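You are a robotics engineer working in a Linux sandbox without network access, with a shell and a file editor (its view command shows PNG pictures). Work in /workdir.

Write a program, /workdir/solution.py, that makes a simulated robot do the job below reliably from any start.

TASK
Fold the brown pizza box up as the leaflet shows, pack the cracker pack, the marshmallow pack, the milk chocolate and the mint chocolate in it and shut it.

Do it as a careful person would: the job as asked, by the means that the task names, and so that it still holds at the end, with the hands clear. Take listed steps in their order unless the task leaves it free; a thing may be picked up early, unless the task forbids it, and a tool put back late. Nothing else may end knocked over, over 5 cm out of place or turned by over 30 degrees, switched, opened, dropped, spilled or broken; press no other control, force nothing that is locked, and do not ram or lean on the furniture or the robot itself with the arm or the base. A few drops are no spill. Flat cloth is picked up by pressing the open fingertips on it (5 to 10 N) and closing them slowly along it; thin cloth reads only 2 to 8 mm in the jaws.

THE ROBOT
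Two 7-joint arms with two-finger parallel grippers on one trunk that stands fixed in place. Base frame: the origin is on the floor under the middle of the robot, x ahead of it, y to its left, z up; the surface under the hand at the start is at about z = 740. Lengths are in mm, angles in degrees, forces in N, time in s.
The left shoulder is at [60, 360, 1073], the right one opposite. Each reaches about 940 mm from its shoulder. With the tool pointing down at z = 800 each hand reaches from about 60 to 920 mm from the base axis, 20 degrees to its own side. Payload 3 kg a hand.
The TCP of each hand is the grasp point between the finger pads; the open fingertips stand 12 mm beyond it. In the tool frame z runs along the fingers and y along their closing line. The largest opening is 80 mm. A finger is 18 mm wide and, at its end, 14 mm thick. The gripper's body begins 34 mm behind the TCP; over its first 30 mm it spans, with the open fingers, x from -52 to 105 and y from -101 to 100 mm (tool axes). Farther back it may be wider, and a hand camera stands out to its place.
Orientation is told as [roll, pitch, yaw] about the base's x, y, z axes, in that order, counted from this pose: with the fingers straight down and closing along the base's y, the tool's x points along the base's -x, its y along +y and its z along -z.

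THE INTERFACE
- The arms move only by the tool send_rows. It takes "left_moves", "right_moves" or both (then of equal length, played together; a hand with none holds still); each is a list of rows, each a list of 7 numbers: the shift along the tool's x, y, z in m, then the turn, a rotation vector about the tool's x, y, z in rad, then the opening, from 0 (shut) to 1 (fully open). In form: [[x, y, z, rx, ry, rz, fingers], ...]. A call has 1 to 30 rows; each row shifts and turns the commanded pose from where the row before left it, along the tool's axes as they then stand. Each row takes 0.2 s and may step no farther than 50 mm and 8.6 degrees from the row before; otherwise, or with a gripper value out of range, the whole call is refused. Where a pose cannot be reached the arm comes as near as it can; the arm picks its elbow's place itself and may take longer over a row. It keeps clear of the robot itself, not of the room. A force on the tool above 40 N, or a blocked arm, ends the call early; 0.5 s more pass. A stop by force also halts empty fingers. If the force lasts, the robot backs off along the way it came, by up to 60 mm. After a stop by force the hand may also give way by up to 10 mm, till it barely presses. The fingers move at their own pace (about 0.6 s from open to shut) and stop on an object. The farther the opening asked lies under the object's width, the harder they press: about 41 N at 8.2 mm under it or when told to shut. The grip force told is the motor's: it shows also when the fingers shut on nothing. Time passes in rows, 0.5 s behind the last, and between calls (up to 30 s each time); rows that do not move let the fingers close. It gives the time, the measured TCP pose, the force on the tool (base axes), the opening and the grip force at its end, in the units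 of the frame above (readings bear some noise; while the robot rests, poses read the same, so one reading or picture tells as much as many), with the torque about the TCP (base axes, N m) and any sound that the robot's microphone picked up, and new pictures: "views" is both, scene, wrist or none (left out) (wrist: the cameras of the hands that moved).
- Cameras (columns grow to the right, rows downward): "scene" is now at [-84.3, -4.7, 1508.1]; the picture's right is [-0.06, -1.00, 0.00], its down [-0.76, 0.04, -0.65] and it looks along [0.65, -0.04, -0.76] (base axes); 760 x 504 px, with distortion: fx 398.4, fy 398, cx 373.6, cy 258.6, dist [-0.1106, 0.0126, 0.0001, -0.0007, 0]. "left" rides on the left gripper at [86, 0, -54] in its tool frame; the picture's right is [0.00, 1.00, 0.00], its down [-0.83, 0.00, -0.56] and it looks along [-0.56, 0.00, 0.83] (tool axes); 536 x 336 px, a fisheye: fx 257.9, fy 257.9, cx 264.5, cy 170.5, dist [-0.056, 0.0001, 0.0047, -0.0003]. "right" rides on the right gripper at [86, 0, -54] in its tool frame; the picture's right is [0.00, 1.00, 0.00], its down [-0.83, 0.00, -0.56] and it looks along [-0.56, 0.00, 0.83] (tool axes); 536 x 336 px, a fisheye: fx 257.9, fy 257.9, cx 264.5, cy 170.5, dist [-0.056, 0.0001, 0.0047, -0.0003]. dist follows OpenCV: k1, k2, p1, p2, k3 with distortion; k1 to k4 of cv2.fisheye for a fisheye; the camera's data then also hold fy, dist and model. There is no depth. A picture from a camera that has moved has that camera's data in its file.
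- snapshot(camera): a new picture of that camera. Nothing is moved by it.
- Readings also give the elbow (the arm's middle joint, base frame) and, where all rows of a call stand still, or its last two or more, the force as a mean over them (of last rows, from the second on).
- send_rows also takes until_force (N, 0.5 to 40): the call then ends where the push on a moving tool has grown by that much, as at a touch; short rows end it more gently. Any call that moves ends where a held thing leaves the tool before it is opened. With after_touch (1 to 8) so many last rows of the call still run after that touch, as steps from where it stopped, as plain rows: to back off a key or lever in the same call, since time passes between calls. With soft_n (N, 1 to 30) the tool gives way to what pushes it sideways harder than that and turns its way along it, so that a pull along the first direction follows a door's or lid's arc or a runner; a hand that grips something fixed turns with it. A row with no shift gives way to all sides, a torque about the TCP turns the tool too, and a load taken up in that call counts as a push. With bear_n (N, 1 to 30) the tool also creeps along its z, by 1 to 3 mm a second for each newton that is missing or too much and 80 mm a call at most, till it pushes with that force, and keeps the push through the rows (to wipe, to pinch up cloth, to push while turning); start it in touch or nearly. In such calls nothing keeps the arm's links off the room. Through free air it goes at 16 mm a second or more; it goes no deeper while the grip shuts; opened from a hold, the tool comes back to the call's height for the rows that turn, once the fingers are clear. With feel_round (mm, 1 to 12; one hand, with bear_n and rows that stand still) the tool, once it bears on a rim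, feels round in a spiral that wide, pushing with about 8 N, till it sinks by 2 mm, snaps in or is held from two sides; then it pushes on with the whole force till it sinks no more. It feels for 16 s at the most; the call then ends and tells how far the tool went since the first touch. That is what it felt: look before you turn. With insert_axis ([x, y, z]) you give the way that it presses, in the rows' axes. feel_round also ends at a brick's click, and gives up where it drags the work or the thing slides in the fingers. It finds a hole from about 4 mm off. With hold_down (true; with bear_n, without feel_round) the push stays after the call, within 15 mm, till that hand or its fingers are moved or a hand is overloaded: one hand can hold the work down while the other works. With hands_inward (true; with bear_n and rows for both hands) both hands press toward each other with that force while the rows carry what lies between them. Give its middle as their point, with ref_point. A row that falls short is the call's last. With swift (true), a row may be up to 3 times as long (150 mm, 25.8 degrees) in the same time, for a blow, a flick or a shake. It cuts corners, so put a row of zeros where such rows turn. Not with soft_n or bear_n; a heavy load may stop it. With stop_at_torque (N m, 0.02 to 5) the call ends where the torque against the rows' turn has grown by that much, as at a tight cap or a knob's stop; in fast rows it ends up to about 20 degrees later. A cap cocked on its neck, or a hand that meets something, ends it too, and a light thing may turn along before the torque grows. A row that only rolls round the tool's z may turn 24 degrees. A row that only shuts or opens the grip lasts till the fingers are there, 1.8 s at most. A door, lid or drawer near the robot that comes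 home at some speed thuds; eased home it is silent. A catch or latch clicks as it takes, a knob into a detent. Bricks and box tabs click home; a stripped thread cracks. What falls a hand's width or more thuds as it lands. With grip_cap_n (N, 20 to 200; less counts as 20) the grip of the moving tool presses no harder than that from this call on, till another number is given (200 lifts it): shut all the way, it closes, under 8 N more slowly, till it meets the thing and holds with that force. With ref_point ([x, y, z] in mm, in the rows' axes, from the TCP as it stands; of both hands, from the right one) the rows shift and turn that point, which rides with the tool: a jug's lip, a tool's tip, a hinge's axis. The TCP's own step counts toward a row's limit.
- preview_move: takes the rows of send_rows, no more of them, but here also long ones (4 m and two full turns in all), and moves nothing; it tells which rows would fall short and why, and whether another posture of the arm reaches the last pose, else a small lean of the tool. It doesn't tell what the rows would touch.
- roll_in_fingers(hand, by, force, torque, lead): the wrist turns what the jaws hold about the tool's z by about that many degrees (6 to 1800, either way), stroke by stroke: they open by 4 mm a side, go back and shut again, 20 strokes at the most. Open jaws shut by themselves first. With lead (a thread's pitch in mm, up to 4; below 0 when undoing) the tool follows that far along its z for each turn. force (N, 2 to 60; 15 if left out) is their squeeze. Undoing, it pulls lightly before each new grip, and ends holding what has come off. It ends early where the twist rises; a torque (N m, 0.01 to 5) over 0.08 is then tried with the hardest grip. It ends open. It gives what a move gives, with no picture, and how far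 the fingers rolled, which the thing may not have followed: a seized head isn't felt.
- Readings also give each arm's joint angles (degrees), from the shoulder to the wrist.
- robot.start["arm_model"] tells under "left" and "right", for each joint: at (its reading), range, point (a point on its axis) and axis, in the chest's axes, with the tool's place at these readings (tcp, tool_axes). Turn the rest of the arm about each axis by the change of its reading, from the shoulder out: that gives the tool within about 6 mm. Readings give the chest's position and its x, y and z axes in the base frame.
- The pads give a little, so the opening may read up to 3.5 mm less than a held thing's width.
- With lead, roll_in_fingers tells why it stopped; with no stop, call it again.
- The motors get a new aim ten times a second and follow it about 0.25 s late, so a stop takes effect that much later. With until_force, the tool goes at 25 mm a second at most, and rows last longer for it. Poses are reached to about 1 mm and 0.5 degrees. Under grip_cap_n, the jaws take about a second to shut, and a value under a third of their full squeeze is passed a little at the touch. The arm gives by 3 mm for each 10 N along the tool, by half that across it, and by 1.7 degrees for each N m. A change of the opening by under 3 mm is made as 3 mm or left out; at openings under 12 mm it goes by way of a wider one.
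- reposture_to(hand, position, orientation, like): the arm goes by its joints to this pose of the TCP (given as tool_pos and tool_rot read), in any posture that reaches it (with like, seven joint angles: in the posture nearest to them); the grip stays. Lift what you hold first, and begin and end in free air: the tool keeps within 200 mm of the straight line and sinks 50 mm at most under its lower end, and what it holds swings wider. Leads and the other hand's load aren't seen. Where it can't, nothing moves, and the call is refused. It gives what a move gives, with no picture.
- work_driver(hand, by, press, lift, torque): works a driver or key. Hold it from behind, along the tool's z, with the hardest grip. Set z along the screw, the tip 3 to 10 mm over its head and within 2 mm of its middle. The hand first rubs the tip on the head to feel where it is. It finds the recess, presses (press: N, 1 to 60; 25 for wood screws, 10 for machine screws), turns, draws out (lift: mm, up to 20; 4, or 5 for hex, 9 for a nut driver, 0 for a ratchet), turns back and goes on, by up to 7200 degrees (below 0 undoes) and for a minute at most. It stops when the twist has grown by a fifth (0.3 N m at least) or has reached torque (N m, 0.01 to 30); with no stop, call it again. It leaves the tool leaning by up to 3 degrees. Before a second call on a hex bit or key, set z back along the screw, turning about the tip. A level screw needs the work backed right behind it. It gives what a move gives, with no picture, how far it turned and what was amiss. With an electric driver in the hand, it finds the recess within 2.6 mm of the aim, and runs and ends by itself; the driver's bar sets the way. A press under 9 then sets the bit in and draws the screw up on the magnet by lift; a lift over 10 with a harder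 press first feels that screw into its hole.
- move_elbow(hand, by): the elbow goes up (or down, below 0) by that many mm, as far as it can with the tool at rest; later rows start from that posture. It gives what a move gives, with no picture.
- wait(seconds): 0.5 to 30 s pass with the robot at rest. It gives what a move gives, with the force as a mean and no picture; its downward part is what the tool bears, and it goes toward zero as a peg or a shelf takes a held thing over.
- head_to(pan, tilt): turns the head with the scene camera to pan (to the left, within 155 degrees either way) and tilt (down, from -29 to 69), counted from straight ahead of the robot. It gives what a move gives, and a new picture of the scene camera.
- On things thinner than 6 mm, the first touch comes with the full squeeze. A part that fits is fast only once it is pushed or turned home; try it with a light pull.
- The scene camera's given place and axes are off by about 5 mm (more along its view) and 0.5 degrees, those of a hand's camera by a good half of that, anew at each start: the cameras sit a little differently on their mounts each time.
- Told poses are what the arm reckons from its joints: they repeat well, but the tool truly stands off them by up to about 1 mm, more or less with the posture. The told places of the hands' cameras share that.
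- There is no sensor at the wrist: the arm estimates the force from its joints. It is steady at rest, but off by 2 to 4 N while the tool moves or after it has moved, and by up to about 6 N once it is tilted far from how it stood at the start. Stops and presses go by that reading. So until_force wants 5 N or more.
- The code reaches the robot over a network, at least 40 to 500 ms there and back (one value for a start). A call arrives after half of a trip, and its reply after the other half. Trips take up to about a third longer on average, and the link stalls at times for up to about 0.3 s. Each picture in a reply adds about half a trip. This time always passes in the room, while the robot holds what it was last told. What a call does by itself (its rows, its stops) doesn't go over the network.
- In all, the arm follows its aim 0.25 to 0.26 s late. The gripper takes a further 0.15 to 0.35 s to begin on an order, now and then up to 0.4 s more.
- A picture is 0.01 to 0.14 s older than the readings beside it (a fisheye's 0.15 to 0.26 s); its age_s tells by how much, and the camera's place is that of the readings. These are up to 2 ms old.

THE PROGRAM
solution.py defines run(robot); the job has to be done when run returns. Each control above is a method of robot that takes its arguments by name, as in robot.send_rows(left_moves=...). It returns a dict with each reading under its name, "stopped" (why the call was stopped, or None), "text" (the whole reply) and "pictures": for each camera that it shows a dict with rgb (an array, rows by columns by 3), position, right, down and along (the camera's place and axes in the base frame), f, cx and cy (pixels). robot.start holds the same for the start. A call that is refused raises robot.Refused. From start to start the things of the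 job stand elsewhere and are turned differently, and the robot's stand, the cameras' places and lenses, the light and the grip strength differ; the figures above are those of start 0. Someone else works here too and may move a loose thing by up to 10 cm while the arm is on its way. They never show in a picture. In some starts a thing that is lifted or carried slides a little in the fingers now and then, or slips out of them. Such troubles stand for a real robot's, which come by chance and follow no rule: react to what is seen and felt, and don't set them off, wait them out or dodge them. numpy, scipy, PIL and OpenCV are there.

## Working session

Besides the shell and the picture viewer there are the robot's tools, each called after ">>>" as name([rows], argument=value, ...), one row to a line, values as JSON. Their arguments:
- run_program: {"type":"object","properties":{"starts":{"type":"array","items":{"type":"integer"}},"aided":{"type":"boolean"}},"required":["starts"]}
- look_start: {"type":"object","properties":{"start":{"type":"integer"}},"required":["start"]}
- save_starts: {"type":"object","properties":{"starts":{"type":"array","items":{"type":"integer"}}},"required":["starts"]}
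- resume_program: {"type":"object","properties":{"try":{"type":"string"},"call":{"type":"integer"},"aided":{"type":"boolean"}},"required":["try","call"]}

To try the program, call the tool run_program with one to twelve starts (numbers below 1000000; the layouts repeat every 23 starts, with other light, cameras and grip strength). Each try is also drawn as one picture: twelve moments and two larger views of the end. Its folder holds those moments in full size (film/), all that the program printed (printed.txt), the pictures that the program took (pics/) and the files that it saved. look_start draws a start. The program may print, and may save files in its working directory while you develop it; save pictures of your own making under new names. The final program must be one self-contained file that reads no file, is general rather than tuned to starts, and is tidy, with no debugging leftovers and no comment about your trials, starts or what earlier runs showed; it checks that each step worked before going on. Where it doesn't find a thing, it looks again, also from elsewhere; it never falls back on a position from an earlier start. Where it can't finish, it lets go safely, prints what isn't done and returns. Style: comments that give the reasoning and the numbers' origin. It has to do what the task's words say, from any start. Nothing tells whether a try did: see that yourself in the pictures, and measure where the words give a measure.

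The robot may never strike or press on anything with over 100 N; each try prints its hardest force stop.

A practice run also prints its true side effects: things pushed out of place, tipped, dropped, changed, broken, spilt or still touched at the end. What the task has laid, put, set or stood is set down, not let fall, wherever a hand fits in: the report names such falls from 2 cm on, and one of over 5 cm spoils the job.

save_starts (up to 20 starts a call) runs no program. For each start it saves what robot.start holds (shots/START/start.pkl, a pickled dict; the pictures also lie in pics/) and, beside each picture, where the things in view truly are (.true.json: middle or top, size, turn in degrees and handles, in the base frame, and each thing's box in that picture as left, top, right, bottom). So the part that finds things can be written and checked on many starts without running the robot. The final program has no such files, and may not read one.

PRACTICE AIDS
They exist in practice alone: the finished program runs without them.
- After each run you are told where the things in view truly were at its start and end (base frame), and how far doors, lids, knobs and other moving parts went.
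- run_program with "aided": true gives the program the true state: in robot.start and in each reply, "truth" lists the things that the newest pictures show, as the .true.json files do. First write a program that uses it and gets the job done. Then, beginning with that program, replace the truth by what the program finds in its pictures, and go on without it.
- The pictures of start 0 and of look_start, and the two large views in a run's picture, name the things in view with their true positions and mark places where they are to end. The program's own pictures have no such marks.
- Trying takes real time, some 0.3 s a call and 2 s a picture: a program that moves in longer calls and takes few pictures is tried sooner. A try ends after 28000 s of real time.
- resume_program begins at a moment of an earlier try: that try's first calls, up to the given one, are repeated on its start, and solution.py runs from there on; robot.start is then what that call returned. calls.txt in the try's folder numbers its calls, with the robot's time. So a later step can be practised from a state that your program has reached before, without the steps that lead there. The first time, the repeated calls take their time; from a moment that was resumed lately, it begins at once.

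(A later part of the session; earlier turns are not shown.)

```bash
cd /workdir; cat dev/p1.py
```

```text
# ---------------------------------------------------------------------------------------------------
# The blank.  All figures were measured on rectified pictures of it.  The card is 3 mm thick and folds
# about its middle plane.
# ---------------------------------------------------------------------------------------------------
HALF = 1.5
FLOOR_X, FLOOR_Y, WALL = 79, 84, 47.5
TIP_Y = -184                        # free edge of the inner wall, between its two tabs
BACK, LID, LID_X, RIM = 49, 159, 74.5, 40     # back wall, lid length and half width, wings' and flap's width
LID_Y, FLAP_Y = FLOOR_Y + BACK, FLOOR_Y + BACK + LID


def both_sides(half):
    return half + [(-x, y) for x, y in half[::-1]]


def make_panels():
    """name: (kind of fold, parent, point on the crease, direction away from the parent, convex outline)"""
    panels = {
        'floor': (None, None, (0, 0), Y, both_sides([(79, -84), (79, 84)])),
        'front': ('front', 'floor', (0, -84), -Y, both_sides([(79.5, -131.5), (79.5, -84)])),
        'top': ('top', 'front', (0, -131.5), -Y, both_sides([(77, -138.5), (77, -131.5)])),
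        'inner': ('inner', 'top', (0, -138.5), -Y, both_sides([(75, TIP_Y), (75, -138.5)])),
        'back': ('back', 'floor', (0, 84), Y, both_sides([(79.5, 84), (79.5, LID_Y)])),
        'lid': ('lid', 'back', (0, LID_Y), Y, both_sides([(LID_X, LID_Y), (LID_X, FLAP_Y)])),
        'flap': ('flap', 'lid', (0, FLAP_Y), Y, both_sides([(69, FLAP_Y), (58, FLAP_Y + RIM)]))}
    wing = [(7, 0), (9, 10), (17, 20), (30, 31), (51, 40), (137, 40), (152, 0)]
    for hand, k in SIDE.items():
        def mirrored(outline):
            return [(k * x, y) for x, y in outline]
        side = hand + ' side'
        panels[side] = (side, 'floor', (k * 79, 0), k * X, mirrored([(79, -81), (126.5, -81), (126.5, 81), (79, 81)]))
        for end, e, y in ((' front ear', -1, -81), (' back ear', 1, 81)):
            panels[hand + end] = (hand + end, side, (0, y), e * Y, mirrored(
                [(82, y), (125, y), (125, e * 119 - 1), (116, e * 138.5 - 1), (82, e * 138.5 - 1)]))
        panels[hand + ' tab'] = (None, 'inner', (0, 0), Y, mirrored([(26, -187), (60, -187), (60, TIP_Y), (26, TIP_Y)]))
        panels[hand + ' wing'] = (hand + ' wing', 'lid', (k * LID_X, 0), k * X,
                                  mirrored([(LID_X + r, LID_Y + d) for d, r in wing]))
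    return panels


PANELS = make_panels()
# Creases show as dark lines while both their panels lie flat: (the outer panel, from, to).
CREASES = [('front', (-72, -84), (72, -84)), ('back', (-72, 84), (72, 84)), ('lid', (-68, LID_Y), (68, LID_Y)),
           ('flap', (-62, FLAP_Y), (62, FLAP_Y))]
CREASES += [(hand + part, (k * x, y0), (k * x, y1)) for hand, k in SIDE.items()
            for part, x, y0, y1 in ((' side', FLOOR_X, -72, 76), (' wing', LID_X, 150, 278))]


def fold_up(folds):
    """Where each panel's flat coordinates lie in the box frame, as (R, t), for these crease angles."""
    places = {}
    for name, (_, parent, point, away, _) in PANELS.items():
        R, t = places.get(parent, (np.eye(3), HALF * Z))
        Q, point = turn(np.cross(away, Z), folds.get(name, 0)), vec(*point, 0)
        places[name] = R @ Q, t + R @ (point - Q @ point)
    return places


def spaced(a, b, step=6):
    """Points along the line from a to b, clear of its ends, and its direction."""
    a, b = np.array(a, float), np.array(b, float)
    n = int(np.linalg.norm(b - a) / step)
    return [(a + (b - a) * (i + 1) / (n + 1), unit(b - a)) for i in range(n)]


def make_marks():
    """Sample points on both faces' edges of every panel, and on the creases."""
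    marks = []
    for index, panel in enumerate(PANELS.values()):
        outline = panel[4]
        for a, b in zip(outline, outline[1:] + outline[:1]):
            marks += [(index, p, d, False) for z in (-HALF, HALF) for p, d in spaced((*a, z), (*b, z))]
    for name, a, b in CREASES:
        marks += [(list(PANELS).index(name), p, d, True) for p, d in spaced((*a, HALF), (*b, HALF))]
    return [np.array(column) for column in zip(*marks)]


MARK_PANEL, MARK_POINT, MARK_ALONG, MARK_CREASE = make_marks()


def mark_places(places, which=slice(None), shift=0.0):
    R, t = (np.array(part)[MARK_PANEL[which]] for part in zip(*places.values()))
    return np.einsum('nij,nj->ni', R, MARK_POINT[which] + shift * MARK_ALONG[which]) + t


def shadow(eye, points, z=0.0):
    """Where the rays from the eye through the points meet the level z."""
    return eye + (points - eye) * ((z - eye[2]) / (points[..., 2:] - eye[2]))


def faces_seen(eye, places, spots):
    """What the eye (box frame) sees before these spots on the table: how far that face of the card looks up
    (its normal's z), and the height at which it is met, which is negative for the bare table."""
    upward, top = np.zeros(spots.shape[:-1]), np.full(spots.shape[:-1], -9.0)
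    for (R, t), panel in zip(places.values(), PANELS.values()):
        corners = np.array([(x, y, z) for x, y in panel[4] for z in (-HALF, HALF)]) @ R.T + t
        hull = ConvexHull(shadow(eye, corners)[:, :2]).equations
        hit = np.nonzero((spots[..., :2] @ hull[:, :2].T < -hull[:, 2]).all(-1))
        facing = (eye - t) @ R[:, 2]
        height = eye[2] * (1 - facing / ((eye - spots[hit]) @ R[:, 2] + 1e-9))
        height = height.clip(corners[:, 2].min(), corners[:, 2].max())
        upward[hit] = np.where(height > top[hit], R[2, 2] * np.sign(facing), upward[hit])
        top[hit] = np.maximum(height, top[hit])
    return upward, top


def visible_marks(eye, places):
    """The marks to be seen from the eye.  Card that faces up is bright and steep card is dark, so these are the rim
    of what shows bright, and the creases in it.  Gives their numbers, their shadows and their outward normals there."""
    spots = shadow(eye, mark_places(places))
    normals = np.cross(unit(shadow(eye, mark_places(places, shift=1.0)) - spots + 1e-9 * X), Z)
    upward, top = faces_seen(eye, places, spots + vec(-6, -3.5, -1, 1, 3.5, 6)[:, None, None] * normals)
    bright = upward > cos(60)
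    flip = bright[4]
    normals[flip] *= -1
    inner, outer = np.where(flip, bright[3:5], bright[1:3]), np.where(flip, bright[:3], bright[3:])
    rim = inner.all(0) & ~outer.any(0) & ~MARK_CREASE
    crease = MARK_CREASE & ((upward > cos(5)) & (top < 4)).all(0)
    which = np.flatnonzero(rim | crease)
    return which, spots[which], normals[which]


# ---------------------------------------------------------------------------------------------------
# Pictures
# ---------------------------------------------------------------------------------------------------
class View:
    """A picture with its camera.  mount corrects the told place: a shift (mm) and a turn (degrees)."""

    def __init__(self, name, picture, mount):
        self.name, self.picture = name, picture
        self.told_axes = Rotation.from_matrix(np.array([picture[k] for k in ('right', 'down', 'along')]).T).as_matrix()
        self.remount(mount)
        self.logs = np.log(cv2.GaussianBlur(np.asarray(picture['rgb'], np.float32), (0, 0), 0.7) + 4)
        r, g, b = np.moveaxis(self.logs, 2, 0)
        # Card is lighter and yellower than wood.  Green set against this mix of red and blue stays the
        # same in shade and under glare; its weight makes hue and lightness count about alike.
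        self.card = g + 4 * (g - 0.65 * r - 0.35 * b)
        self.light = (r + g) / 2
        # The hands, the leaflet and glare are far less brown than wood and card: they count as unseen.
        brown = cv2.GaussianBlur(r - b, (0, 0), 1.2)
        self.card[brown < np.percentile(brown, 75) - 0.5] = math.nan

    def remount(self, mount):
        self.eye = np.array(self.picture['position']) + self.told_axes @ mount[:3]
        self.axes = self.told_axes @ Rotation.from_rotvec(np.radians(mount[3:])).as_matrix()

    def project(self, points):
        x, y, z = np.moveaxis((points - self.eye) @ self.axes, -1, 0)
        c, k = self.picture, self.picture['dist']
        if c['model'] == 'fisheye':
            r = np.hypot(x, y) + 1e-9
            t = np.arctan2(r, z)
            s = t * np.polyval([k[3], k[2], k[1], k[0], 1], t * t) / r
            u, v, seen = x * s, y * s, t < 1.02      # the picture's round rim lies at about 1.05 rad
        else:
            a, b = x / np.maximum(z, 1), y / np.maximum(z, 1)
            r2 = a * a + b * b
            s = np.polyval([k[4], k[1], k[0], 1], r2)
            u = a * s + 2 * k[2] * a * b + k[3] * (r2 + 2 * a * a)
            v = b * s + k[2] * (r2 + 2 * b * b) + 2 * k[3] * a * b
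            seen = r2 < 2
        return np.where(seen[..., None], np.stack([c['f'] * u + c['cx'], c['fy'] * v + c['cy']], -1), -9.0)

    def sample(self, image, points):
        """The image's values at a 2-D array of points; NaN outside the picture."""
        uv = self.project(points).astype(np.float32)
        if not uv.size:
            return np.zeros(uv.shape[:2])
        return cv2.remap(image, uv[..., 0], uv[..., 1], cv2.INTER_LINEAR, borderValue=(math.nan,) * 4)


def grid(frame, xs, ys, z=0.0):
    x, y = np.meshgrid(xs, ys)
    return frame.out(np.stack([x, y, np.full(x.shape, float(z))], -1))


def slopes(image, blur, soft):
    """The image's gradient, scaled so that any edge well above soft counts about 1."""
    image = cv2.GaussianBlur(image, (0, 0), blur)
    g = np.nan_to_num(np.stack(np.gradient(image)[::-1], -1))
    return (g / (np.linalg.norm(g, axis=-1, keepdims=True) + soft)).astype(np.float32)


def search_box(views, frame, folds, reach, turns):
    """The frame within reach of the given one at which the box's outline best follows the edges in the views."""
    cell, radius = 3, 130                       # mm per cell; cells to the farthest point of the outline
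    span = np.arange(-radius - reach // cell, radius + reach // cell + 1) * cell
    maps = [slopes(v.sample(v.card, grid(frame, span, span)), 1.2, 0.04) for v in views]
    outlines = [visible_marks(frame.into(v.eye), fold_up(folds)) for v in views]
    best = -1, frame
    for angle in turns:
        score = 0
        for edges, (which, spots, normals) in zip(maps, outlines):
            keep, R = ~MARK_CREASE[which], turn(Z, angle)
            u, v = (np.round(spots[keep] @ R.T / cell).astype(int)[:, :2] + radius).clip(0, 2 * radius).T
            pattern = np.zeros((2 * radius + 1, 2 * radius + 1, 2), np.float32)
            pattern[v, u] = -(normals[keep] @ R.T)[:, :2] / keep.sum()
            score = score + cv2.matchTemplate(edges, pattern, cv2.TM_CCORR) / len(views)
        row, column = np.unravel_index(score.argmax(), score.shape)
        if score.max() > best[0]:
            best = score.max(), frame.moved(span[column + radius], span[row + radius], angle)
    return best[1]


def find_edges(view, frame, folds, reach):
    """Looks across each visible mark, up to reach mm either way, for the card's edge or the crease's line."""
    which, spots, normals = visible_marks(frame.into(view.eye), fold_up(folds))
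    step, arm = 0.5, 5                          # an edge is compared 2.5 mm to either side, a line 4 mm
    offsets = np.arange(-reach - 8 * step, reach + 8.5 * step, step)
    across = spots[:, None] + offsets[None, :, None] * normals[:, None]
    strips = [frame.out(across + side * np.cross(normals, Z)[:, None]) for side in (-2, 0, 2)]
    card, light = (np.mean([view.sample(image, s) for s in strips], 0) for image in (view.card, view.light))
    n = len(offsets)

    def at(profile, shift):
        return profile[:, 8 + shift:n - 8 + shift]

    edge = sum(at(card, -k) - at(card, k) for k in range(1, arm + 1)) / arm
    line = (at(light, -8) + at(light, 8)) / 2 - (at(light, -2) + at(light, 0) + at(light, 2)) / 3
    # Scaled by the least contrast that stands out from the grain of wood and card.
    strength = np.where(MARK_CREASE[which, None], line / 0.025, edge / 0.15)
    inside = np.isfinite(strength).all(1)
    strength = np.nan_to_num(strength)
    peak = strength.argmax(1).clip(1, strength.shape[1] - 2)
    a, b, c = (strength[np.arange(len(peak)), peak + k] for k in (-1, 0, 1))
    found = inside & (b > 1) & (b >= a) & (b >= c)
    offset = offsets[8 + peak] + step * (a - c) / (2 * (a - 2 * b + c) - 1e-9)
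    # The card's cut face is darker than its top, so a lower edge shows 0.5 mm too far in, an upper one too far out.
    offset -= np.where(MARK_CREASE[which], 0, MARK_POINT[which, 2] / 3)
    points = frame.out(spots + offset[:, None] * normals)[found]
    normals = normals[found] @ frame.axes.T
    pixels = np.linalg.norm(view.project(points + normals) - view.project(points), axis=1)
    return dict(which=which[found], rays=(points - view.eye) @ view.axes, normals=normals,
                weight=pixels.clip(0, 1.2), offset=offset[found], expected=which[inside])


def fit_box(views, frame, folds, free=(), mounts=None, reach=7):
    """Fits the box's place, the crease angles named in free and, if given, the cameras' mounts to the views.
    Gives the frame, the folds, and for each panel how many marks were met and how many were in view."""
    folds, names = dict(folds), list(mounts or ())
    mount_error = vec(3, 3, 3, 0.3, 0.3, 0.3)       # of a hand's camera, by the robot's data sheet

    def unpack(p):
        for i, name in enumerate(names):
            mounts[name] = p[3 + len(free) + 6 * i:][:6].copy()
        for view in views:
            if view.name in names:
                view.remount(mounts[view.name])
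        return frame.moved(*p[:3]), {**folds, **dict(zip(free, p[3:]))}

    def misses(p):
        place, angles = unpack(p)
        places, z = fold_up(angles), frame.origin[2]
        return [e['weight'] * np.sum(e['normals'] * (shadow(v.eye, place.out(mark_places(places, e['which'])), z)
                                                     - shadow(v.eye, v.eye + e['rays'] @ v.axes.T, z)), 1)
                for v, e in zip(views, edges)]

    def residuals(p):
        # The weak pull toward the last values keeps what the views do not show from running off.
        return np.concatenate(misses(p) + [0.02 * (p - start)] + [mounts[n] / mount_error for n in names])

    for width in (reach, reach / 2 + 1, 3, 2.5):
        edges = [find_edges(view, frame, folds, width) for view in views]
        start = np.concatenate([np.zeros(3), [folds.get(n, 0) for n in free]] + [mounts[n] for n in names])
        p = least_squares(residuals, start, loss='cauchy', f_scale=width / 5, x_scale='jac', max_nfev=10).x
        met = np.concatenate([e['which'][abs(miss) < 1.2] for e, miss in zip(edges, misses(p))])
        frame, folds = unpack(p)
    counts = [np.bincount(MARK_PANEL[marks], minlength=len(PANELS))
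              for marks in (met, np.concatenate([e['expected'] for e in edges]))]
    return frame, folds, dict(zip(PANELS, zip(*counts)))


def share_met(counts, names=PANELS):
    met, expected = np.sum([counts[name] for name in names], 0)
    return met / max(expected, 8)


def best_fit(views, starts, folds):
    """Of the fits from these frames, the one that meets the largest share of the marks, and that share."""
    fits = [fit_box(views, start, folds) for start in starts]
    return max(((frame, share_met(counts)) for frame, _, counts in fits), key=lambda fit: fit[1])


def measure_fold(views, frame, folds, name, angles):
    """The one of these angles of a crease at which the edges that swing with it are met best, and how well (0 to 1).
    Seen edge on, they lie on the crease itself, where any raised panel has an edge; so such marks do not count."""
    _, parent, point, away, _ = PANELS[name]
    swings = np.linalg.norm(mark_places(fold_up({name: 60})) - mark_places(fold_up({})), axis=1) > 12
    R, t = fold_up(folds)[parent]
    crease = (vec(*point, 0) + np.outer((0, 10), np.cross(away, Z))) @ R.T + t

    def score(angle):
        met, expected, tried = 0, 10, {**folds, name: angle}          # a few marks may be met by chance
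        for view in views:
            edges, eye = find_edges(view, frame, tried, 3), frame.into(view.eye)
            a, b = shadow(eye, crease)
            counts = swings & (abs(np.cross(shadow(eye, mark_places(fold_up(tried))) - a, unit(b - a))[:, 2]) > 8)
            met += counts[edges['which']] @ (1 - (edges['offset'] / 3) ** 2)
            expected += counts[edges['expected']].sum()
        return met / expected

    scores = [score(angle) for angle in angles]
    return angles[np.argmax(scores)], max(scores)


def measure_steep_lid(views, frame, folds):
    """The angles of a back wall and a lid that stand too steeply to show bright: those at which the outlines of lid
    and wings best follow edges of either sign."""
    which = np.isin(np.array(list(PANELS))[MARK_PANEL], ('back', 'lid', 'left wing', 'right wing')) & ~MARK_CREASE
    maps = [slopes(view.light, 1.5, 0.02) for view in views]

    def score(angles):
        places = fold_up({**folds, **angles})
        points, ahead = (frame.out(mark_places(places, which, shift))[None] for shift in (0, 1))
        across = [unit(view.project(ahead) - view.project(points) + 1e-9)[..., ::-1] * (1, -1) for view in views]
        return sum(np.nansum(abs(np.sum(view.sample(edges, points) * normals, -1)))
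                   for view, edges, normals in zip(views, maps, across))

    return max(({'back': back, 'lid': slope - back} for back in range(25, 90, 3) for slope in np.arange(back, back + 70, 1.5)),
               key=score)
```

```bash
cd /workdir; cat dev/mk.sh; dev/mk.sh; wc -l solution.py; grep -n -i "truth\|debug\|trial\|start0\|open(\|pickle\|hook\|run [0-9]\|try [0-9]" solution.py | head; python3 -c "import ast;ast.parse(open('solution.py').read())"; grep -n "print(" solution.py; cp solution.py dev/final_068.py; python3 -m pyflakes solution.py 2>&1 | head
```

```text
#!/bin/sh
# mk.sh [extra files]: builds solution.py
cd /workdir/dev && cat p0.py p1.py p1b.py p2.py p3.py p4.py "$@" > ../solution.py && python3 -c "import ast;ast.parse(open('../solution.py').read())" && wc -l ../solution.py
1909 ../solution.py
1909 solution.py
1706:        else:                                       # it has been in before, and now hangs over the ears like a hook
753:def footprint(name):
834:        outline, held = frame.out(footprint(name)) + shifts, frame.pose(grasp.pose)
1022:                print(f'Letting go, since {trouble}.')
1312:        return clearance(self.packs[name].out(footprint(name)), blocks).min()
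1383:        low = np.concatenate([frame.out(np.vstack([footprint(name), hand_points(grasp.pose)])) for frame in way[1:-1] or way])
1411:            print(f'The {name} slipped out.')
1902:        print('The box is folded, packed and shut.')
1904:        print(f'Stopped at {steps[0][0]}: {trouble}.  Not done: {", ".join(name for name, _ in steps)}.')
1909:        print(f'The hands could not be drawn back: {trouble}.')
python3.13: No module named pyflakes
```

>>> run_program(starts=[200,201,202,203,204,205,206,207])

```text
start 200: the program ran to its end; ended at 709 s after 376 calls; force stops 0; side effects: none; picture: runs/068_start200/film.png
truly, at the start (base frame, mm): brown pizza box middle [544.0, -37.0, 741.0], turned -138.0 degrees; cracker pack middle [735.0, 48.0, 751.0], turned -152.0 degrees; brown pizza box inside top [545.0, -38.0, 743.0], turned -138.0 degrees; marshmallow pack middle [882.0, 154.0, 752.0], turned 81.0 degrees; milk chocolate middle [528.0, 164.0, 748.0], turned 49.0 degrees; mint chocolate middle [675.0, 189.0, 748.0], turned 170.0 degrees; brown pizza box right back ear middle [541.0, -186.0, 741.0], turned to 0.0 degrees (shut 90.0, open 0.0); brown pizza box right side middle [468.0, -107.0, 741.0], turned to 0.0 degrees (shut 90.0, open 0.0); brown pizza box back wall middle [617.0, -117.0, 741.0], turned to -0.0 degrees (shut 90.0, open 0.0); brown pizza box right lid wing middle [620.0, -258.0, 741.0], turned to 0.0 degrees (shut 90.0, open 0.0); brown pizza box right front ear middle [394.0, -26.0, 741.0], turned to -0.0 degrees (shut 90.0, open 0.0); brown pizza box lid middle [687.0, -193.0, 741.0], turned to 0.0 degrees (shut 90.0, open 0.0); brown pizza box front wall middle [471.0, 43.0, 741.0], turned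 to -0.0 degrees (shut 90.0, open 0.0); brown pizza box left back ear middle [693.0, -47.0, 741.0], turned to 0.0 degrees (shut 90.0, open 0.0); brown pizza box left side middle [620.0, 32.0, 741.0], turned to 0.0 degrees (shut 90.0, open 0.0); brown pizza box wall top middle [453.0, 63.0, 741.0], turned to -0.0 degrees (shut 90.0, open 0.0)
truly, at the end (base frame, mm): brown pizza box inside top [454.0, -90.0, 743.0], turned -89.0 degrees; brown pizza box right lid wing middle [458.0, -165.0, 771.0], turned to 87.7 degrees (shut 90.0, open 0.0); brown pizza box right side middle [454.0, -170.0, 766.0], turned to 89.2 degrees (shut 90.0, open 0.0); brown pizza box lid middle [460.0, -90.0, 789.0], turned to 92.7 degrees (shut 90.0, open 0.0); brown pizza box wall top middle [372.0, -91.0, 790.0], turned to 85.5 degrees (shut 90.0, open 0.0); brown pizza box lid flap middle [380.0, -91.0, 770.0], turned to 86.9 degrees (shut 90.0, open 0.0); brown pizza box back wall middle [538.0, -89.0, 766.0], turned to 87.3 degrees (shut 90.0, open 0.0); brown pizza box inner wall middle [376.0, -91.0, 766.0], turned to 93.6 degrees (shut 90.0, open 0.0); brown pizza box front wall middle [368.0, -91.0, 766.0], turned to 89.4 degrees (shut 90.0, open 0.0)
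truly, parts that move: brown pizza box right back ear turns from 90 (shut) to 0 (open) degrees: 0 at the start, -5.8 to 148 on the way, 89.4 at the end; brown pizza box right side turns from 90 (shut) to 0 (open) degrees: 0 at the start, 0 to 138.5 on the way, 89.2 at the end; brown pizza box back wall turns from 90 (shut) to 0 (open) degrees: -0 at the start, -1.1 to 90.5 on the way, 87.3 at the end; brown pizza box right lid wing turns from 90 (shut) to 0 (open) degrees: 0 at the start, 0 to 152.9 on the way, 87.7 at the end; brown pizza box right front ear turns from 90 (shut) to 0 (open) degrees: -0 at the start, -5.6 to 148.2 on the way, 89.6 at the end; brown pizza box lid turns from 90 (shut) to 0 (open) degrees: 0 at the start, -1.3 to 92.7 on the way, 92.7 at the end; brown pizza box front wall turns from 90 (shut) to 0 (open) degrees: -0 at the start, -0 to 91.4 on the way, 89.4 at the end; brown pizza box left back ear turns from 90 (shut) to 0 (open) degrees: 0 at the start, -6.6 to 148.1 on the way, 89.4 at the end
The box is folded, packed and shut.

start 201: the program ran to its end; ended at 835 s after 407 calls; force stops 0; side effects: none; picture: runs/068_start201/film.png
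truly, at the start (base frame, mm): brown pizza box middle [447.0, -141.0, 741.0], turned -92.0 degrees; cracker pack middle [753.0, 65.0, 751.0], turned 23.0 degrees; brown pizza box inside top [449.0, -141.0, 743.0], turned -92.0 degrees; marshmallow pack middle [484.0, 157.0, 752.0], turned -56.0 degrees; milk chocolate middle [607.0, 44.0, 748.0], turned -151.0 degrees; mint chocolate middle [442.0, 53.0, 748.0], turned -12.0 degrees; brown pizza box back wall middle [555.0, -145.0, 741.0], turned to -0.0 degrees (shut 90.0, open 0.0); brown pizza box right back ear middle [550.0, -248.0, 741.0], turned to 0.0 degrees (shut 90.0, open 0.0); brown pizza box right lid wing middle [657.0, -243.0, 741.0], turned to 0.0 degrees (shut 90.0, open 0.0); brown pizza box lid middle [658.0, -150.0, 741.0], turned to 0.0 degrees (shut 90.0, open 0.0); brown pizza box right side middle [443.0, -244.0, 741.0], turned to 0.0 degrees (shut 90.0, open 0.0); brown pizza box left back ear middle [559.0, -42.0, 741.0], turned to 0.0 degrees (shut 90.0, open 0.0); brown pizza box left lid wing middle [665.0, -57.0, 741.0], turned to 0.0 degrees (shut 90.0, open 0.0); brown pizza box left side middle [451.0, -38.0, 741.0], turned to 0.0 degrees (shut 90.0, open 0.0); brown pizza box lid flap middle [756.0, -154.0, 741.0], turned to 0.0 degrees (shut 90.0, open 0.0); brown pizza box front wall middle [339.0, -136.0, 741.0], turned to -0.0 degrees (shut 90.0, open 0.0)
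truly, at the end (base frame, mm): brown pizza box inside top [445.0, -121.0, 743.0], turned -90.0 degrees; brown pizza box right lid wing middle [448.0, -195.0, 769.0], turned to 89.6 degrees (shut 90.0, open 0.0); brown pizza box right side middle [444.0, -200.0, 766.0], turned to 89.4 degrees (shut 90.0, open 0.0); brown pizza box lid middle [451.0, -121.0, 788.0], turned to 93.8 degrees (shut 90.0, open 0.0); brown pizza box wall top middle [363.0, -121.0, 790.0], turned to 86.2 degrees (shut 90.0, open 0.0); brown pizza box back wall middle [529.0, -120.0, 766.0], turned to 87.4 degrees (shut 90.0, open 0.0); brown pizza box lid flap middle [371.0, -121.0, 766.0], turned to 85.8 degrees (shut 90.0, open 0.0); brown pizza box inner wall middle [366.0, -121.0, 766.0], turned to 93.0 degrees (shut 90.0, open 0.0); brown pizza box front wall middle [359.0, -121.0, 766.0], turned to 89.4 degrees (shut 90.0, open 0.0); brown pizza box left lid wing middle [448.0, -45.0, 769.0], turned to 87.8 degrees (shut 90.0, open 0.0)
truly, parts that move: brown pizza box back wall turns from 90 (shut) to 0 (open) degrees: -0 at the start, -1.1 to 90.5 on the way, 87.4 at the end; brown pizza box right back ear turns from 90 (shut) to 0 (open) degrees: 0 at the start, -10.2 to 147.2 on the way, 89.5 at the end; brown pizza box right lid wing turns from 90 (shut) to 0 (open) degrees: 0 at the start, 0 to 156.8 on the way, 89.6 at the end; brown pizza box lid turns from 90 (shut) to 0 (open) degrees: 0 at the start, -1.1 to 93.8 on the way, 93.8 at the end; brown pizza box right side turns from 90 (shut) to 0 (open) degrees: 0 at the start, 0 to 141 on the way, 89.4 at the end; brown pizza box left back ear turns from 90 (shut) to 0 (open) degrees: 0 at the start, -8.7 to 148.1 on the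 way, 89.5 at the end; brown pizza box left lid wing turns from 90 (shut) to 0 (open) degrees: 0 at the start, 0 to 152.4 on the way, 87.8 at the end; brown pizza box left side turns from 90 (shut) to 0 (open) degrees: 0 at the start, 0 to 140.3 on the way, 89.4 at the end
The box is folded, packed and shut.

start 202: the program ran to its end; ended at 804 s after 390 calls; force stops 0; side effects: none; picture: runs/068_start202/film.png
truly, at the start (base frame, mm): brown pizza box middle [520.0, -98.0, 741.0], turned -119.0 degrees; cracker pack middle [846.0, -132.0, 751.0], turned 85.0 degrees; brown pizza box inside top [522.0, -99.0, 743.0], turned -119.0 degrees; marshmallow pack middle [788.0, 67.0, 752.0], turned 109.0 degrees; milk chocolate middle [681.0, 112.0, 748.0], turned -134.0 degrees; mint chocolate middle [764.0, 191.0, 748.0], turned 143.0 degrees; brown pizza box right back ear middle [564.0, -240.0, 741.0], turned to 0.0 degrees (shut 90.0, open 0.0); brown pizza box back wall middle [615.0, -151.0, 741.0], turned to -0.0 degrees (shut 90.0, open 0.0); brown pizza box right lid wing middle [662.0, -284.0, 741.0], turned to 0.0 degrees (shut 90.0, open 0.0); brown pizza box lid middle [705.0, -201.0, 741.0], turned to 0.0 degrees (shut 90.0, open 0.0); brown pizza box right side middle [470.0, -188.0, 741.0], turned to 0.0 degrees (shut 90.0, open 0.0); brown pizza box left back ear middle [664.0, -61.0, 741.0], turned to 0.0 degrees (shut 90.0, open 0.0); brown pizza box left lid wing middle [753.0, -121.0, 741.0], turned to 0.0 degrees (shut 90.0, open 0.0); brown pizza box lid flap middle [790.0, -249.0, 741.0], turned to 0.0 degrees (shut 90.0, open 0.0); brown pizza box left side middle [571.0, -8.0, 741.0], turned to 0.0 degrees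 (shut 90.0, open 0.0); brown pizza box right front ear middle [374.0, -134.0, 741.0], turned to -0.0 degrees (shut 90.0, open 0.0)
truly, at the end (base frame, mm): brown pizza box middle [463.0, -117.0, 741.0], turned -90.0 degrees; brown pizza box inside top [465.0, -117.0, 743.0], turned -90.0 degrees; brown pizza box right lid wing middle [467.0, -192.0, 771.0], turned to 88.7 degrees (shut 90.0, open 0.0); brown pizza box right side middle [463.0, -196.0, 766.0], turned to 89.2 degrees (shut 90.0, open 0.0); brown pizza box lid middle [470.0, -117.0, 789.0], turned to 92.9 degrees (shut 90.0, open 0.0); brown pizza box wall top middle [382.0, -117.0, 790.0], turned to 86.3 degrees (shut 90.0, open 0.0); brown pizza box lid flap middle [390.0, -117.0, 769.0], turned to 86.7 degrees (shut 90.0, open 0.0); brown pizza box back wall middle [548.0, -118.0, 766.0], turned to 87.4 degrees (shut 90.0, open 0.0); brown pizza box inner wall middle [386.0, -117.0, 766.0], turned to 92.8 degrees (shut 90.0, open 0.0); brown pizza box front wall middle [379.0, -117.0, 766.0], turned to 89.4 degrees (shut 90.0, open 0.0); brown pizza box left lid wing middle [467.0, -42.0, 771.0], turned to 88.5 degrees (shut 90.0, open 0.0)
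truly, parts that move: brown pizza box right back ear turns from 90 (shut) to 0 (open) degrees: 0 at the start, -8.2 to 148.3 on the way, 89.5 at the end; brown pizza box back wall turns from 90 (shut) to 0 (open) degrees: -0 at the start, -1.1 to 90.5 on the way, 87.4 at the end; brown pizza box right lid wing turns from 90 (shut) to 0 (open) degrees: 0 at the start, 0 to 155.1 on the way, 88.7 at the end; brown pizza box lid turns from 90 (shut) to 0 (open) degrees: 0 at the start, -1.1 to 92.9 on the way, 92.9 at the end; brown pizza box right side turns from 90 (shut) to 0 (open) degrees: 0 at the start, 0 to 140.1 on the way, 89.2 at the end; brown pizza box left back ear turns from 90 (shut) to 0 (open) degrees: 0 at the start, -7 to 148.4 on the way, 89.5 at the end; brown pizza box left lid wing turns from 90 (shut) to 0 (open) degrees: 0 at the start, 0 to 154.5 on the way, 88.5 at the end; brown pizza box lid flap turns from 90 (shut) to 0 (open) degrees: 0 at the start, 0 to 101.6 on the way, 86.7 at the end
The box is folded, packed and shut.

start 203: the program ran to its end; ended at 920 s after 466 calls; force stops 0; side effects: none; picture: runs/068_start203/film.png
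truly, at the start (base frame, mm): brown pizza box middle [576.0, -84.0, 741.0], turned -153.0 degrees; cracker pack middle [849.0, -59.0, 751.0], turned 86.0 degrees; brown pizza box inside top [577.0, -85.0, 743.0], turned -153.0 degrees; marshmallow pack middle [901.0, 101.0, 752.0], turned 98.0 degrees; milk chocolate middle [773.0, 40.0, 748.0], turned -148.0 degrees; mint chocolate middle [738.0, 121.0, 748.0], turned -94.0 degrees; brown pizza box right side middle [484.0, -130.0, 741.0], turned to 0.0 degrees (shut 90.0, open 0.0); brown pizza box right back ear middle [533.0, -226.0, 741.0], turned to 0.0 degrees (shut 90.0, open 0.0); brown pizza box back wall middle [625.0, -180.0, 741.0], turned to -0.0 degrees (shut 90.0, open 0.0); brown pizza box left front ear middle [618.0, 61.0, 741.0], turned to -0.0 degrees (shut 90.0, open 0.0); brown pizza box right front ear middle [434.0, -32.0, 741.0], turned to -0.0 degrees (shut 90.0, open 0.0); brown pizza box right lid wing middle [590.0, -317.0, 741.0], turned to 0.0 degrees (shut 90.0, open 0.0); brown pizza box inner wall middle [503.0, 61.0, 741.0], turned to -0.0 degrees (shut 90.0, open 0.0); brown pizza box lid middle [671.0, -272.0, 741.0], turned to 0.0 degrees (shut 90.0, open 0.0); brown pizza box front wall middle [527.0, 13.0, 741.0], turned to -0.0 degrees (shut 90.0, open 0.0); brown pizza box wall top middle [515.0, 37.0, 741.0], turned to -0.0 degrees (shut 90.0, open 0.0)
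truly, at the end (base frame, mm): brown pizza box inside top [482.0, -105.0, 743.0], turned -89.0 degrees; brown pizza box right lid wing middle [485.0, -180.0, 770.0], turned to 88.5 degrees (shut 90.0, open 0.0); brown pizza box right side middle [481.0, -184.0, 766.0], turned to 89.4 degrees (shut 90.0, open 0.0); brown pizza box lid middle [487.0, -105.0, 788.0], turned to 93.5 degrees (shut 90.0, open 0.0); brown pizza box wall top middle [399.0, -106.0, 790.0], turned to 87.0 degrees (shut 90.0, open 0.0); brown pizza box lid flap middle [408.0, -106.0, 767.0], turned to 86.2 degrees (shut 90.0, open 0.0); brown pizza box inner wall middle [403.0, -106.0, 766.0], turned to 92.2 degrees (shut 90.0, open 0.0); brown pizza box front wall middle [396.0, -106.0, 766.0], turned to 89.4 degrees (shut 90.0, open 0.0); brown pizza box back wall middle [566.0, -104.0, 766.0], turned to 87.4 degrees (shut 90.0, open 0.0)
truly, parts that move: brown pizza box right side turns from 90 (shut) to 0 (open) degrees: 0 at the start, 0 to 139.9 on the way, 89.4 at the end; brown pizza box right back ear turns from 90 (shut) to 0 (open) degrees: 0 at the start, -7.9 to 147.7 on the way, 89.5 at the end; brown pizza box back wall turns from 90 (shut) to 0 (open) degrees: -0 at the start, -1.2 to 90.5 on the way, 87.4 at the end; brown pizza box left front ear turns from 90 (shut) to 0 (open) degrees: -0 at the start, -9.2 to 147.5 on the way, 89.6 at the end; brown pizza box right front ear turns from 90 (shut) to 0 (open) degrees: -0 at the start, -7.7 to 147.5 on the way, 89.6 at the end; brown pizza box right lid wing turns from 90 (shut) to 0 (open) degrees: 0 at the start, 0 to 156 on the way, 88.5 at the end; brown pizza box inner wall turns from 90 (shut) to 0 (open) degrees: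 -0 at the start, -0.1 to 107.7 on the way, 92.2 at the end; brown pizza box lid turns from 90 (shut) to 0 (open) degrees: 0 at the start, -1.2 to 93.5 on the way, 93.5 at the end
The box is folded, packed and shut.

start 204: the program ran to its end; ended at 727 s after 383 calls; force stops 0; side effects: none; picture: runs/068_start204/film.png
truly, at the start (base frame, mm): brown pizza box middle [515.0, -88.0, 741.0], turned -141.0 degrees; cracker pack middle [881.0, 86.0, 751.0], turned 104.0 degrees; brown pizza box inside top [516.0, -89.0, 743.0], turned -141.0 degrees; marshmallow pack middle [684.0, 112.0, 752.0], turned -2.0 degrees; milk chocolate middle [775.0, -106.0, 748.0], turned 131.0 degrees; mint chocolate middle [630.0, 191.0, 748.0], turned -158.0 degrees; brown pizza box back wall middle [582.0, -172.0, 741.0], turned to -0.0 degrees (shut 90.0, open 0.0); brown pizza box right back ear middle [501.0, -236.0, 741.0], turned to 0.0 degrees (shut 90.0, open 0.0); brown pizza box lid middle [647.0, -253.0, 741.0], turned to 0.0 degrees (shut 90.0, open 0.0); brown pizza box right lid wing middle [576.0, -313.0, 741.0], turned to 0.0 degrees (shut 90.0, open 0.0); brown pizza box right side middle [434.0, -152.0, 741.0], turned to 0.0 degrees (shut 90.0, open 0.0); brown pizza box left back ear middle [662.0, -108.0, 741.0], turned to 0.0 degrees (shut 90.0, open 0.0); brown pizza box left front ear middle [526.0, 62.0, 741.0], turned to -0.0 degrees (shut 90.0, open 0.0); brown pizza box left lid wing middle [721.0, -197.0, 741.0], turned to 0.0 degrees (shut 90.0, open 0.0); brown pizza box lid flap middle [708.0, -330.0, 741.0], turned to 0.0 degrees (shut 90.0, open 0.0); brown pizza box left side middle [595.0, -23.0, 741.0], turned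 to 0.0 degrees (shut 90.0, open 0.0)
truly, at the end (base frame, mm): brown pizza box inside top [436.0, -78.0, 743.0], turned -89.0 degrees; brown pizza box right lid wing middle [440.0, -153.0, 770.0], turned to 88.2 degrees (shut 90.0, open 0.0); brown pizza box right side middle [436.0, -158.0, 766.0], turned to 89.3 degrees (shut 90.0, open 0.0); brown pizza box lid middle [442.0, -78.0, 789.0], turned to 93.0 degrees (shut 90.0, open 0.0); brown pizza box wall top middle [354.0, -80.0, 790.0], turned to 88.3 degrees (shut 90.0, open 0.0); brown pizza box back wall middle [520.0, -77.0, 766.0], turned to 87.4 degrees (shut 90.0, open 0.0); brown pizza box lid flap middle [362.0, -79.0, 769.0], turned to 86.6 degrees (shut 90.0, open 0.0); brown pizza box inner wall middle [358.0, -80.0, 766.0], turned to 90.9 degrees (shut 90.0, open 0.0); brown pizza box front wall middle [350.0, -80.0, 766.0], turned to 89.4 degrees (shut 90.0, open 0.0)
truly, parts that move: brown pizza box back wall turns from 90 (shut) to 0 (open) degrees: -0 at the start, -1.2 to 90.5 on the way, 87.4 at the end; brown pizza box right back ear turns from 90 (shut) to 0 (open) degrees: 0 at the start, -8.7 to 147.9 on the way, 89.4 at the end; brown pizza box lid turns from 90 (shut) to 0 (open) degrees: 0 at the start, -1.2 to 93 on the way, 93 at the end; brown pizza box right lid wing turns from 90 (shut) to 0 (open) degrees: 0 at the start, 0 to 154.7 on the way, 88.2 at the end; brown pizza box right side turns from 90 (shut) to 0 (open) degrees: 0 at the start, 0 to 140.3 on the way, 89.3 at the end; brown pizza box left back ear turns from 90 (shut) to 0 (open) degrees: 0 at the start, -9.6 to 148.4 on the way, 89.4 at the end; brown pizza box left front ear turns from 90 (shut) to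 0 (open) degrees: -0 at the start, -9.4 to 148.2 on the way, 89.6 at the end; brown pizza box left lid wing turns from 90 (shut) to 0 (open) degrees: 0 at the start, 0 to 154.4 on the way, 88.1 at the end
The box is folded, packed and shut.

start 205: the program ran to its end; ended at 840 s after 439 calls; force stops 0; side effects: none; picture: runs/068_start205/film.png
truly, at the start (base frame, mm): brown pizza box middle [571.0, -134.0, 741.0], turned -151.0 degrees; cracker pack middle [923.0, -175.0, 751.0], turned 149.0 degrees; brown pizza box inside top [572.0, -136.0, 743.0], turned -151.0 degrees; marshmallow pack middle [798.0, 60.0, 752.0], turned 1.0 degrees; milk chocolate middle [748.0, -65.0, 748.0], turned -34.0 degrees; mint chocolate middle [663.0, 90.0, 748.0], turned -174.0 degrees; brown pizza box right back ear middle [533.0, -278.0, 741.0], turned to 0.0 degrees (shut 90.0, open 0.0); brown pizza box right side middle [480.0, -184.0, 741.0], turned to -0.0 degrees (shut 90.0, open 0.0); brown pizza box left front ear middle [608.0, 12.0, 741.0], turned to -0.0 degrees (shut 90.0, open 0.0); brown pizza box inner wall middle [492.0, 9.0, 741.0], turned to -0.0 degrees (shut 90.0, open 0.0); brown pizza box wall top middle [505.0, -15.0, 741.0], turned to -0.0 degrees (shut 90.0, open 0.0); brown pizza box right lid wing middle [593.0, -367.0, 741.0], turned to 0.0 degrees (shut 90.0, open 0.0); brown pizza box front wall middle [519.0, -39.0, 741.0], turned to -0.0 degrees (shut 90.0, open 0.0); brown pizza box right front ear middle [428.0, -87.0, 741.0], turned to -0.0 degrees (shut 90.0, open 0.0); brown pizza box back wall middle [623.0, -229.0, 741.0], turned to -0.0 degrees (shut 90.0, open 0.0); brown pizza box left side middle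 [661.0, -84.0, 741.0], turned to -0.0 degrees (shut 90.0, open 0.0)
truly, at the end (base frame, mm): brown pizza box inside top [509.0, -150.0, 743.0], turned -90.0 degrees; brown pizza box right side middle [508.0, -229.0, 766.0], turned to 89.5 degrees (shut 90.0, open 0.0); brown pizza box right lid wing middle [512.0, -225.0, 769.0], turned to 88.5 degrees (shut 90.0, open 0.0); brown pizza box wall top middle [426.0, -151.0, 790.0], turned to 87.1 degrees (shut 90.0, open 0.0); brown pizza box lid middle [515.0, -150.0, 787.0], turned to 94.2 degrees (shut 90.0, open 0.0); brown pizza box inner wall middle [430.0, -151.0, 766.0], turned to 92.0 degrees (shut 90.0, open 0.0); brown pizza box lid flap middle [435.0, -151.0, 765.0], turned to 85.5 degrees (shut 90.0, open 0.0); brown pizza box front wall middle [423.0, -151.0, 766.0], turned to 89.4 degrees (shut 90.0, open 0.0); brown pizza box back wall middle [593.0, -150.0, 766.0], turned to 87.5 degrees (shut 90.0, open 0.0); brown pizza box left lid wing middle [512.0, -75.0, 769.0], turned to 88.2 degrees (shut 90.0, open 0.0); brown pizza box left side middle [507.0, -71.0, 766.0], turned to 89.5 degrees (shut 90.0, open 0.0)
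truly, parts that move: brown pizza box right back ear turns from 90 (shut) to 0 (open) degrees: 0 at the start, -6.9 to 147.8 on the way, 89.5 at the end; brown pizza box right side turns from 90 (shut) to 0 (open) degrees: -0 at the start, -0 to 139.4 on the way, 89.5 at the end; brown pizza box left front ear turns from 90 (shut) to 0 (open) degrees: -0 at the start, -6.7 to 148.3 on the way, 89.6 at the end; brown pizza box inner wall turns from 90 (shut) to 0 (open) degrees: -0 at the start, -0 to 107.9 on the way, 92 at the end; brown pizza box wall top turns from 90 (shut) to 0 (open) degrees: -0 at the start, -0 to 98.5 on the way, 87.1 at the end; brown pizza box right lid wing turns from 90 (shut) to 0 (open) degrees: 0 at the start, 0 to 155.4 on the way, 88.5 at the end; brown pizza box front wall turns from 90 (shut) to 0 (open) degrees: -0 at the start, -0 to 91.3 on the way, 89.4 at the end; brown pizza box right front ear turns from 90 (shut) to 0 (open) degrees: -0 at the start, -6.7 to 148.6 on the way, 89.6 at the end
The box is folded, packed and shut.

start 206: the program ran to its end; ended at 898 s after 410 calls; force stops 0; side effects: none; picture: runs/068_start206/film.png
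truly, at the start (base frame, mm): brown pizza box middle [506.0, -189.0, 741.0], turned -77.0 degrees; cracker pack middle [815.0, 28.0, 751.0], turned -123.0 degrees; brown pizza box inside top [508.0, -188.0, 743.0], turned -77.0 degrees; marshmallow pack middle [588.0, 152.0, 752.0], turned 50.0 degrees; milk chocolate middle [459.0, 90.0, 748.0], turned 104.0 degrees; mint chocolate middle [579.0, 8.0, 748.0], turned -9.0 degrees; brown pizza box right side middle [529.0, -289.0, 741.0], turned to -0.0 degrees (shut 90.0, open 0.0); brown pizza box front wall middle [401.0, -212.0, 741.0], turned to -0.0 degrees (shut 90.0, open 0.0); brown pizza box right front ear middle [421.0, -313.0, 741.0], turned to -0.0 degrees (shut 90.0, open 0.0); brown pizza box wall top middle [374.0, -218.0, 741.0], turned to -0.0 degrees (shut 90.0, open 0.0); brown pizza box inner wall middle [348.0, -224.0, 741.0], turned to -0.0 degrees (shut 90.0, open 0.0); brown pizza box left side middle [484.0, -88.0, 741.0], turned to 0.0 degrees (shut 90.0, open 0.0); brown pizza box back wall middle [612.0, -165.0, 741.0], turned to -0.0 degrees (shut 90.0, open 0.0); brown pizza box right back ear middle [634.0, -266.0, 741.0], turned to 0.0 degrees (shut 90.0, open 0.0); brown pizza box left front ear middle [377.0, -112.0, 741.0], turned to -0.0 degrees (shut 90.0, open 0.0); brown pizza box left back ear middle [589.0, -65.0, 741.0], turned to 0.0 degrees (shut 90.0, open 0.0)
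truly, at the end (base frame, mm): brown pizza box inside top [484.0, -130.0, 743.0], turned -89.0 degrees; brown pizza box right side middle [485.0, -209.0, 766.0], turned to 89.4 degrees (shut 90.0, open 0.0); brown pizza box right lid wing middle [489.0, -204.0, 769.0], turned to 89.8 degrees (shut 90.0, open 0.0); brown pizza box lid middle [490.0, -130.0, 787.0], turned to 94.0 degrees (shut 90.0, open 0.0); brown pizza box wall top middle [402.0, -132.0, 790.0], turned to 86.6 degrees (shut 90.0, open 0.0); brown pizza box lid flap middle [410.0, -132.0, 766.0], turned to 85.7 degrees (shut 90.0, open 0.0); brown pizza box inner wall middle [406.0, -132.0, 766.0], turned to 92.5 degrees (shut 90.0, open 0.0); brown pizza box front wall middle [398.0, -132.0, 766.0], turned to 89.4 degrees (shut 90.0, open 0.0); brown pizza box back wall middle [568.0, -128.0, 766.0], turned to 87.5 degrees (shut 90.0, open 0.0); brown pizza box left lid wing middle [485.0, -55.0, 769.0], turned to 88.0 degrees (shut 90.0, open 0.0); brown pizza box left side middle [481.0, -51.0, 766.0], turned to 89.5 degrees (shut 90.0, open 0.0)
truly, parts that move: brown pizza box right side turns from 90 (shut) to 0 (open) degrees: -0 at the start, -0 to 140.1 on the way, 89.4 at the end; brown pizza box front wall turns from 90 (shut) to 0 (open) degrees: -0 at the start, -0.2 to 91.1 on the way, 89.4 at the end; brown pizza box right front ear turns from 90 (shut) to 0 (open) degrees: -0 at the start, -8.1 to 148.3 on the way, 89.6 at the end; brown pizza box wall top turns from 90 (shut) to 0 (open) degrees: -0 at the start, -0.3 to 98 on the way, 86.6 at the end; brown pizza box inner wall turns from 90 (shut) to 0 (open) degrees: -0 at the start, -0 to 108.4 on the way, 92.5 at the end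; brown pizza box left side turns from 90 (shut) to 0 (open) degrees: 0 at the start, 0 to 139.8 on the way, 89.5 at the end; brown pizza box back wall turns from 90 (shut) to 0 (open) degrees: -0 at the start, -1.1 to 90.5 on the way, 87.5 at the end; brown pizza box right back ear turns from 90 (shut) to 0 (open) degrees: 0 at the start, -8.4 to 148.6 on the way, 89.5 at the end
The box is folded, packed and shut.

start 207: the program ran to its end; ended at 711 s after 375 calls; force stops 0; side effects: none; picture: runs/068_start207/film.png
truly, at the start (base frame, mm): brown pizza box middle [485.0, -107.0, 741.0], turned -136.0 degrees; cracker pack middle [808.0, 79.0, 751.0], turned 35.0 degrees; brown pizza box inside top [486.0, -109.0, 743.0], turned -136.0 degrees; marshmallow pack middle [543.0, 141.0, 752.0], turned 55.0 degrees; milk chocolate middle [708.0, 164.0, 748.0], turned 4.0 degrees; mint chocolate middle [578.0, 51.0, 748.0], turned -13.0 degrees; brown pizza box back wall middle [560.0, -186.0, 741.0], turned to -0.0 degrees (shut 90.0, open 0.0); brown pizza box right side middle [410.0, -179.0, 741.0], turned to 0.0 degrees (shut 90.0, open 0.0); brown pizza box right back ear middle [485.0, -256.0, 741.0], turned to 0.0 degrees (shut 90.0, open 0.0); brown pizza box left side middle [559.0, -36.0, 741.0], turned to 0.0 degrees (shut 90.0, open 0.0); brown pizza box left back ear middle [634.0, -114.0, 741.0], turned to 0.0 degrees (shut 90.0, open 0.0); brown pizza box front wall middle [410.0, -29.0, 741.0], turned to -0.0 degrees (shut 90.0, open 0.0); brown pizza box right front ear middle [334.0, -99.0, 741.0], turned to -0.0 degrees (shut 90.0, open 0.0); brown pizza box lid middle [631.0, -260.0, 741.0], turned to 0.0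 degrees (shut 90.0, open 0.0); brown pizza box right lid wing middle [566.0, -327.0, 741.0], turned to 0.0 degrees (shut 90.0, open 0.0); brown pizza box wall top middle [391.0, -9.0, 741.0], turned to -0.0 degrees (shut 90.0, open 0.0)
truly, at the end (base frame, mm): brown pizza box inside top [444.0, -75.0, 743.0], turned -89.0 degrees; brown pizza box right side middle [443.0, -154.0, 766.0], turned to 89.5 degrees (shut 90.0, open 0.0); brown pizza box right lid wing middle [448.0, -150.0, 769.0], turned to 88.4 degrees (shut 90.0, open 0.0); brown pizza box lid middle [449.0, -75.0, 787.0], turned to 94.0 degrees (shut 90.0, open 0.0); brown pizza box wall top middle [361.0, -76.0, 790.0], turned to 87.1 degrees (shut 90.0, open 0.0); brown pizza box back wall middle [527.0, -73.0, 766.0], turned to 87.5 degrees (shut 90.0, open 0.0); brown pizza box lid flap middle [369.0, -76.0, 766.0], turned to 85.6 degrees (shut 90.0, open 0.0); brown pizza box inner wall middle [365.0, -76.0, 766.0], turned to 92.0 degrees (shut 90.0, open 0.0); brown pizza box front wall middle [358.0, -76.0, 766.0], turned to 89.4 degrees (shut 90.0, open 0.0)
truly, parts that move: brown pizza box back wall turns from 90 (shut) to 0 (open) degrees: -0 at the start, -1.1 to 90.5 on the way, 87.5 at the end; brown pizza box right side turns from 90 (shut) to 0 (open) degrees: 0 at the start, 0 to 139.8 on the way, 89.5 at the end; brown pizza box right back ear turns from 90 (shut) to 0 (open) degrees: 0 at the start, -7.7 to 147.7 on the way, 89.5 at the end; brown pizza box left side turns from 90 (shut) to 0 (open) degrees: 0 at the start, 0 to 139.9 on the way, 89.5 at the end; brown pizza box left back ear turns from 90 (shut) to 0 (open) degrees: 0 at the start, -8 to 148.3 on the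 way, 89.5 at the end; brown pizza box front wall turns from 90 (shut) to 0 (open) degrees: -0 at the start, -0 to 91.2 on the way, 89.4 at the end; brown pizza box right front ear turns from 90 (shut) to 0 (open) degrees: -0 at the start, -7.5 to 148.3 on the way, 89.6 at the end; brown pizza box lid turns from 90 (shut) to 0 (open) degrees: 0 at the start, -1.2 to 94 on the way, 94 at the end
The box is folded, packed and shut.
```

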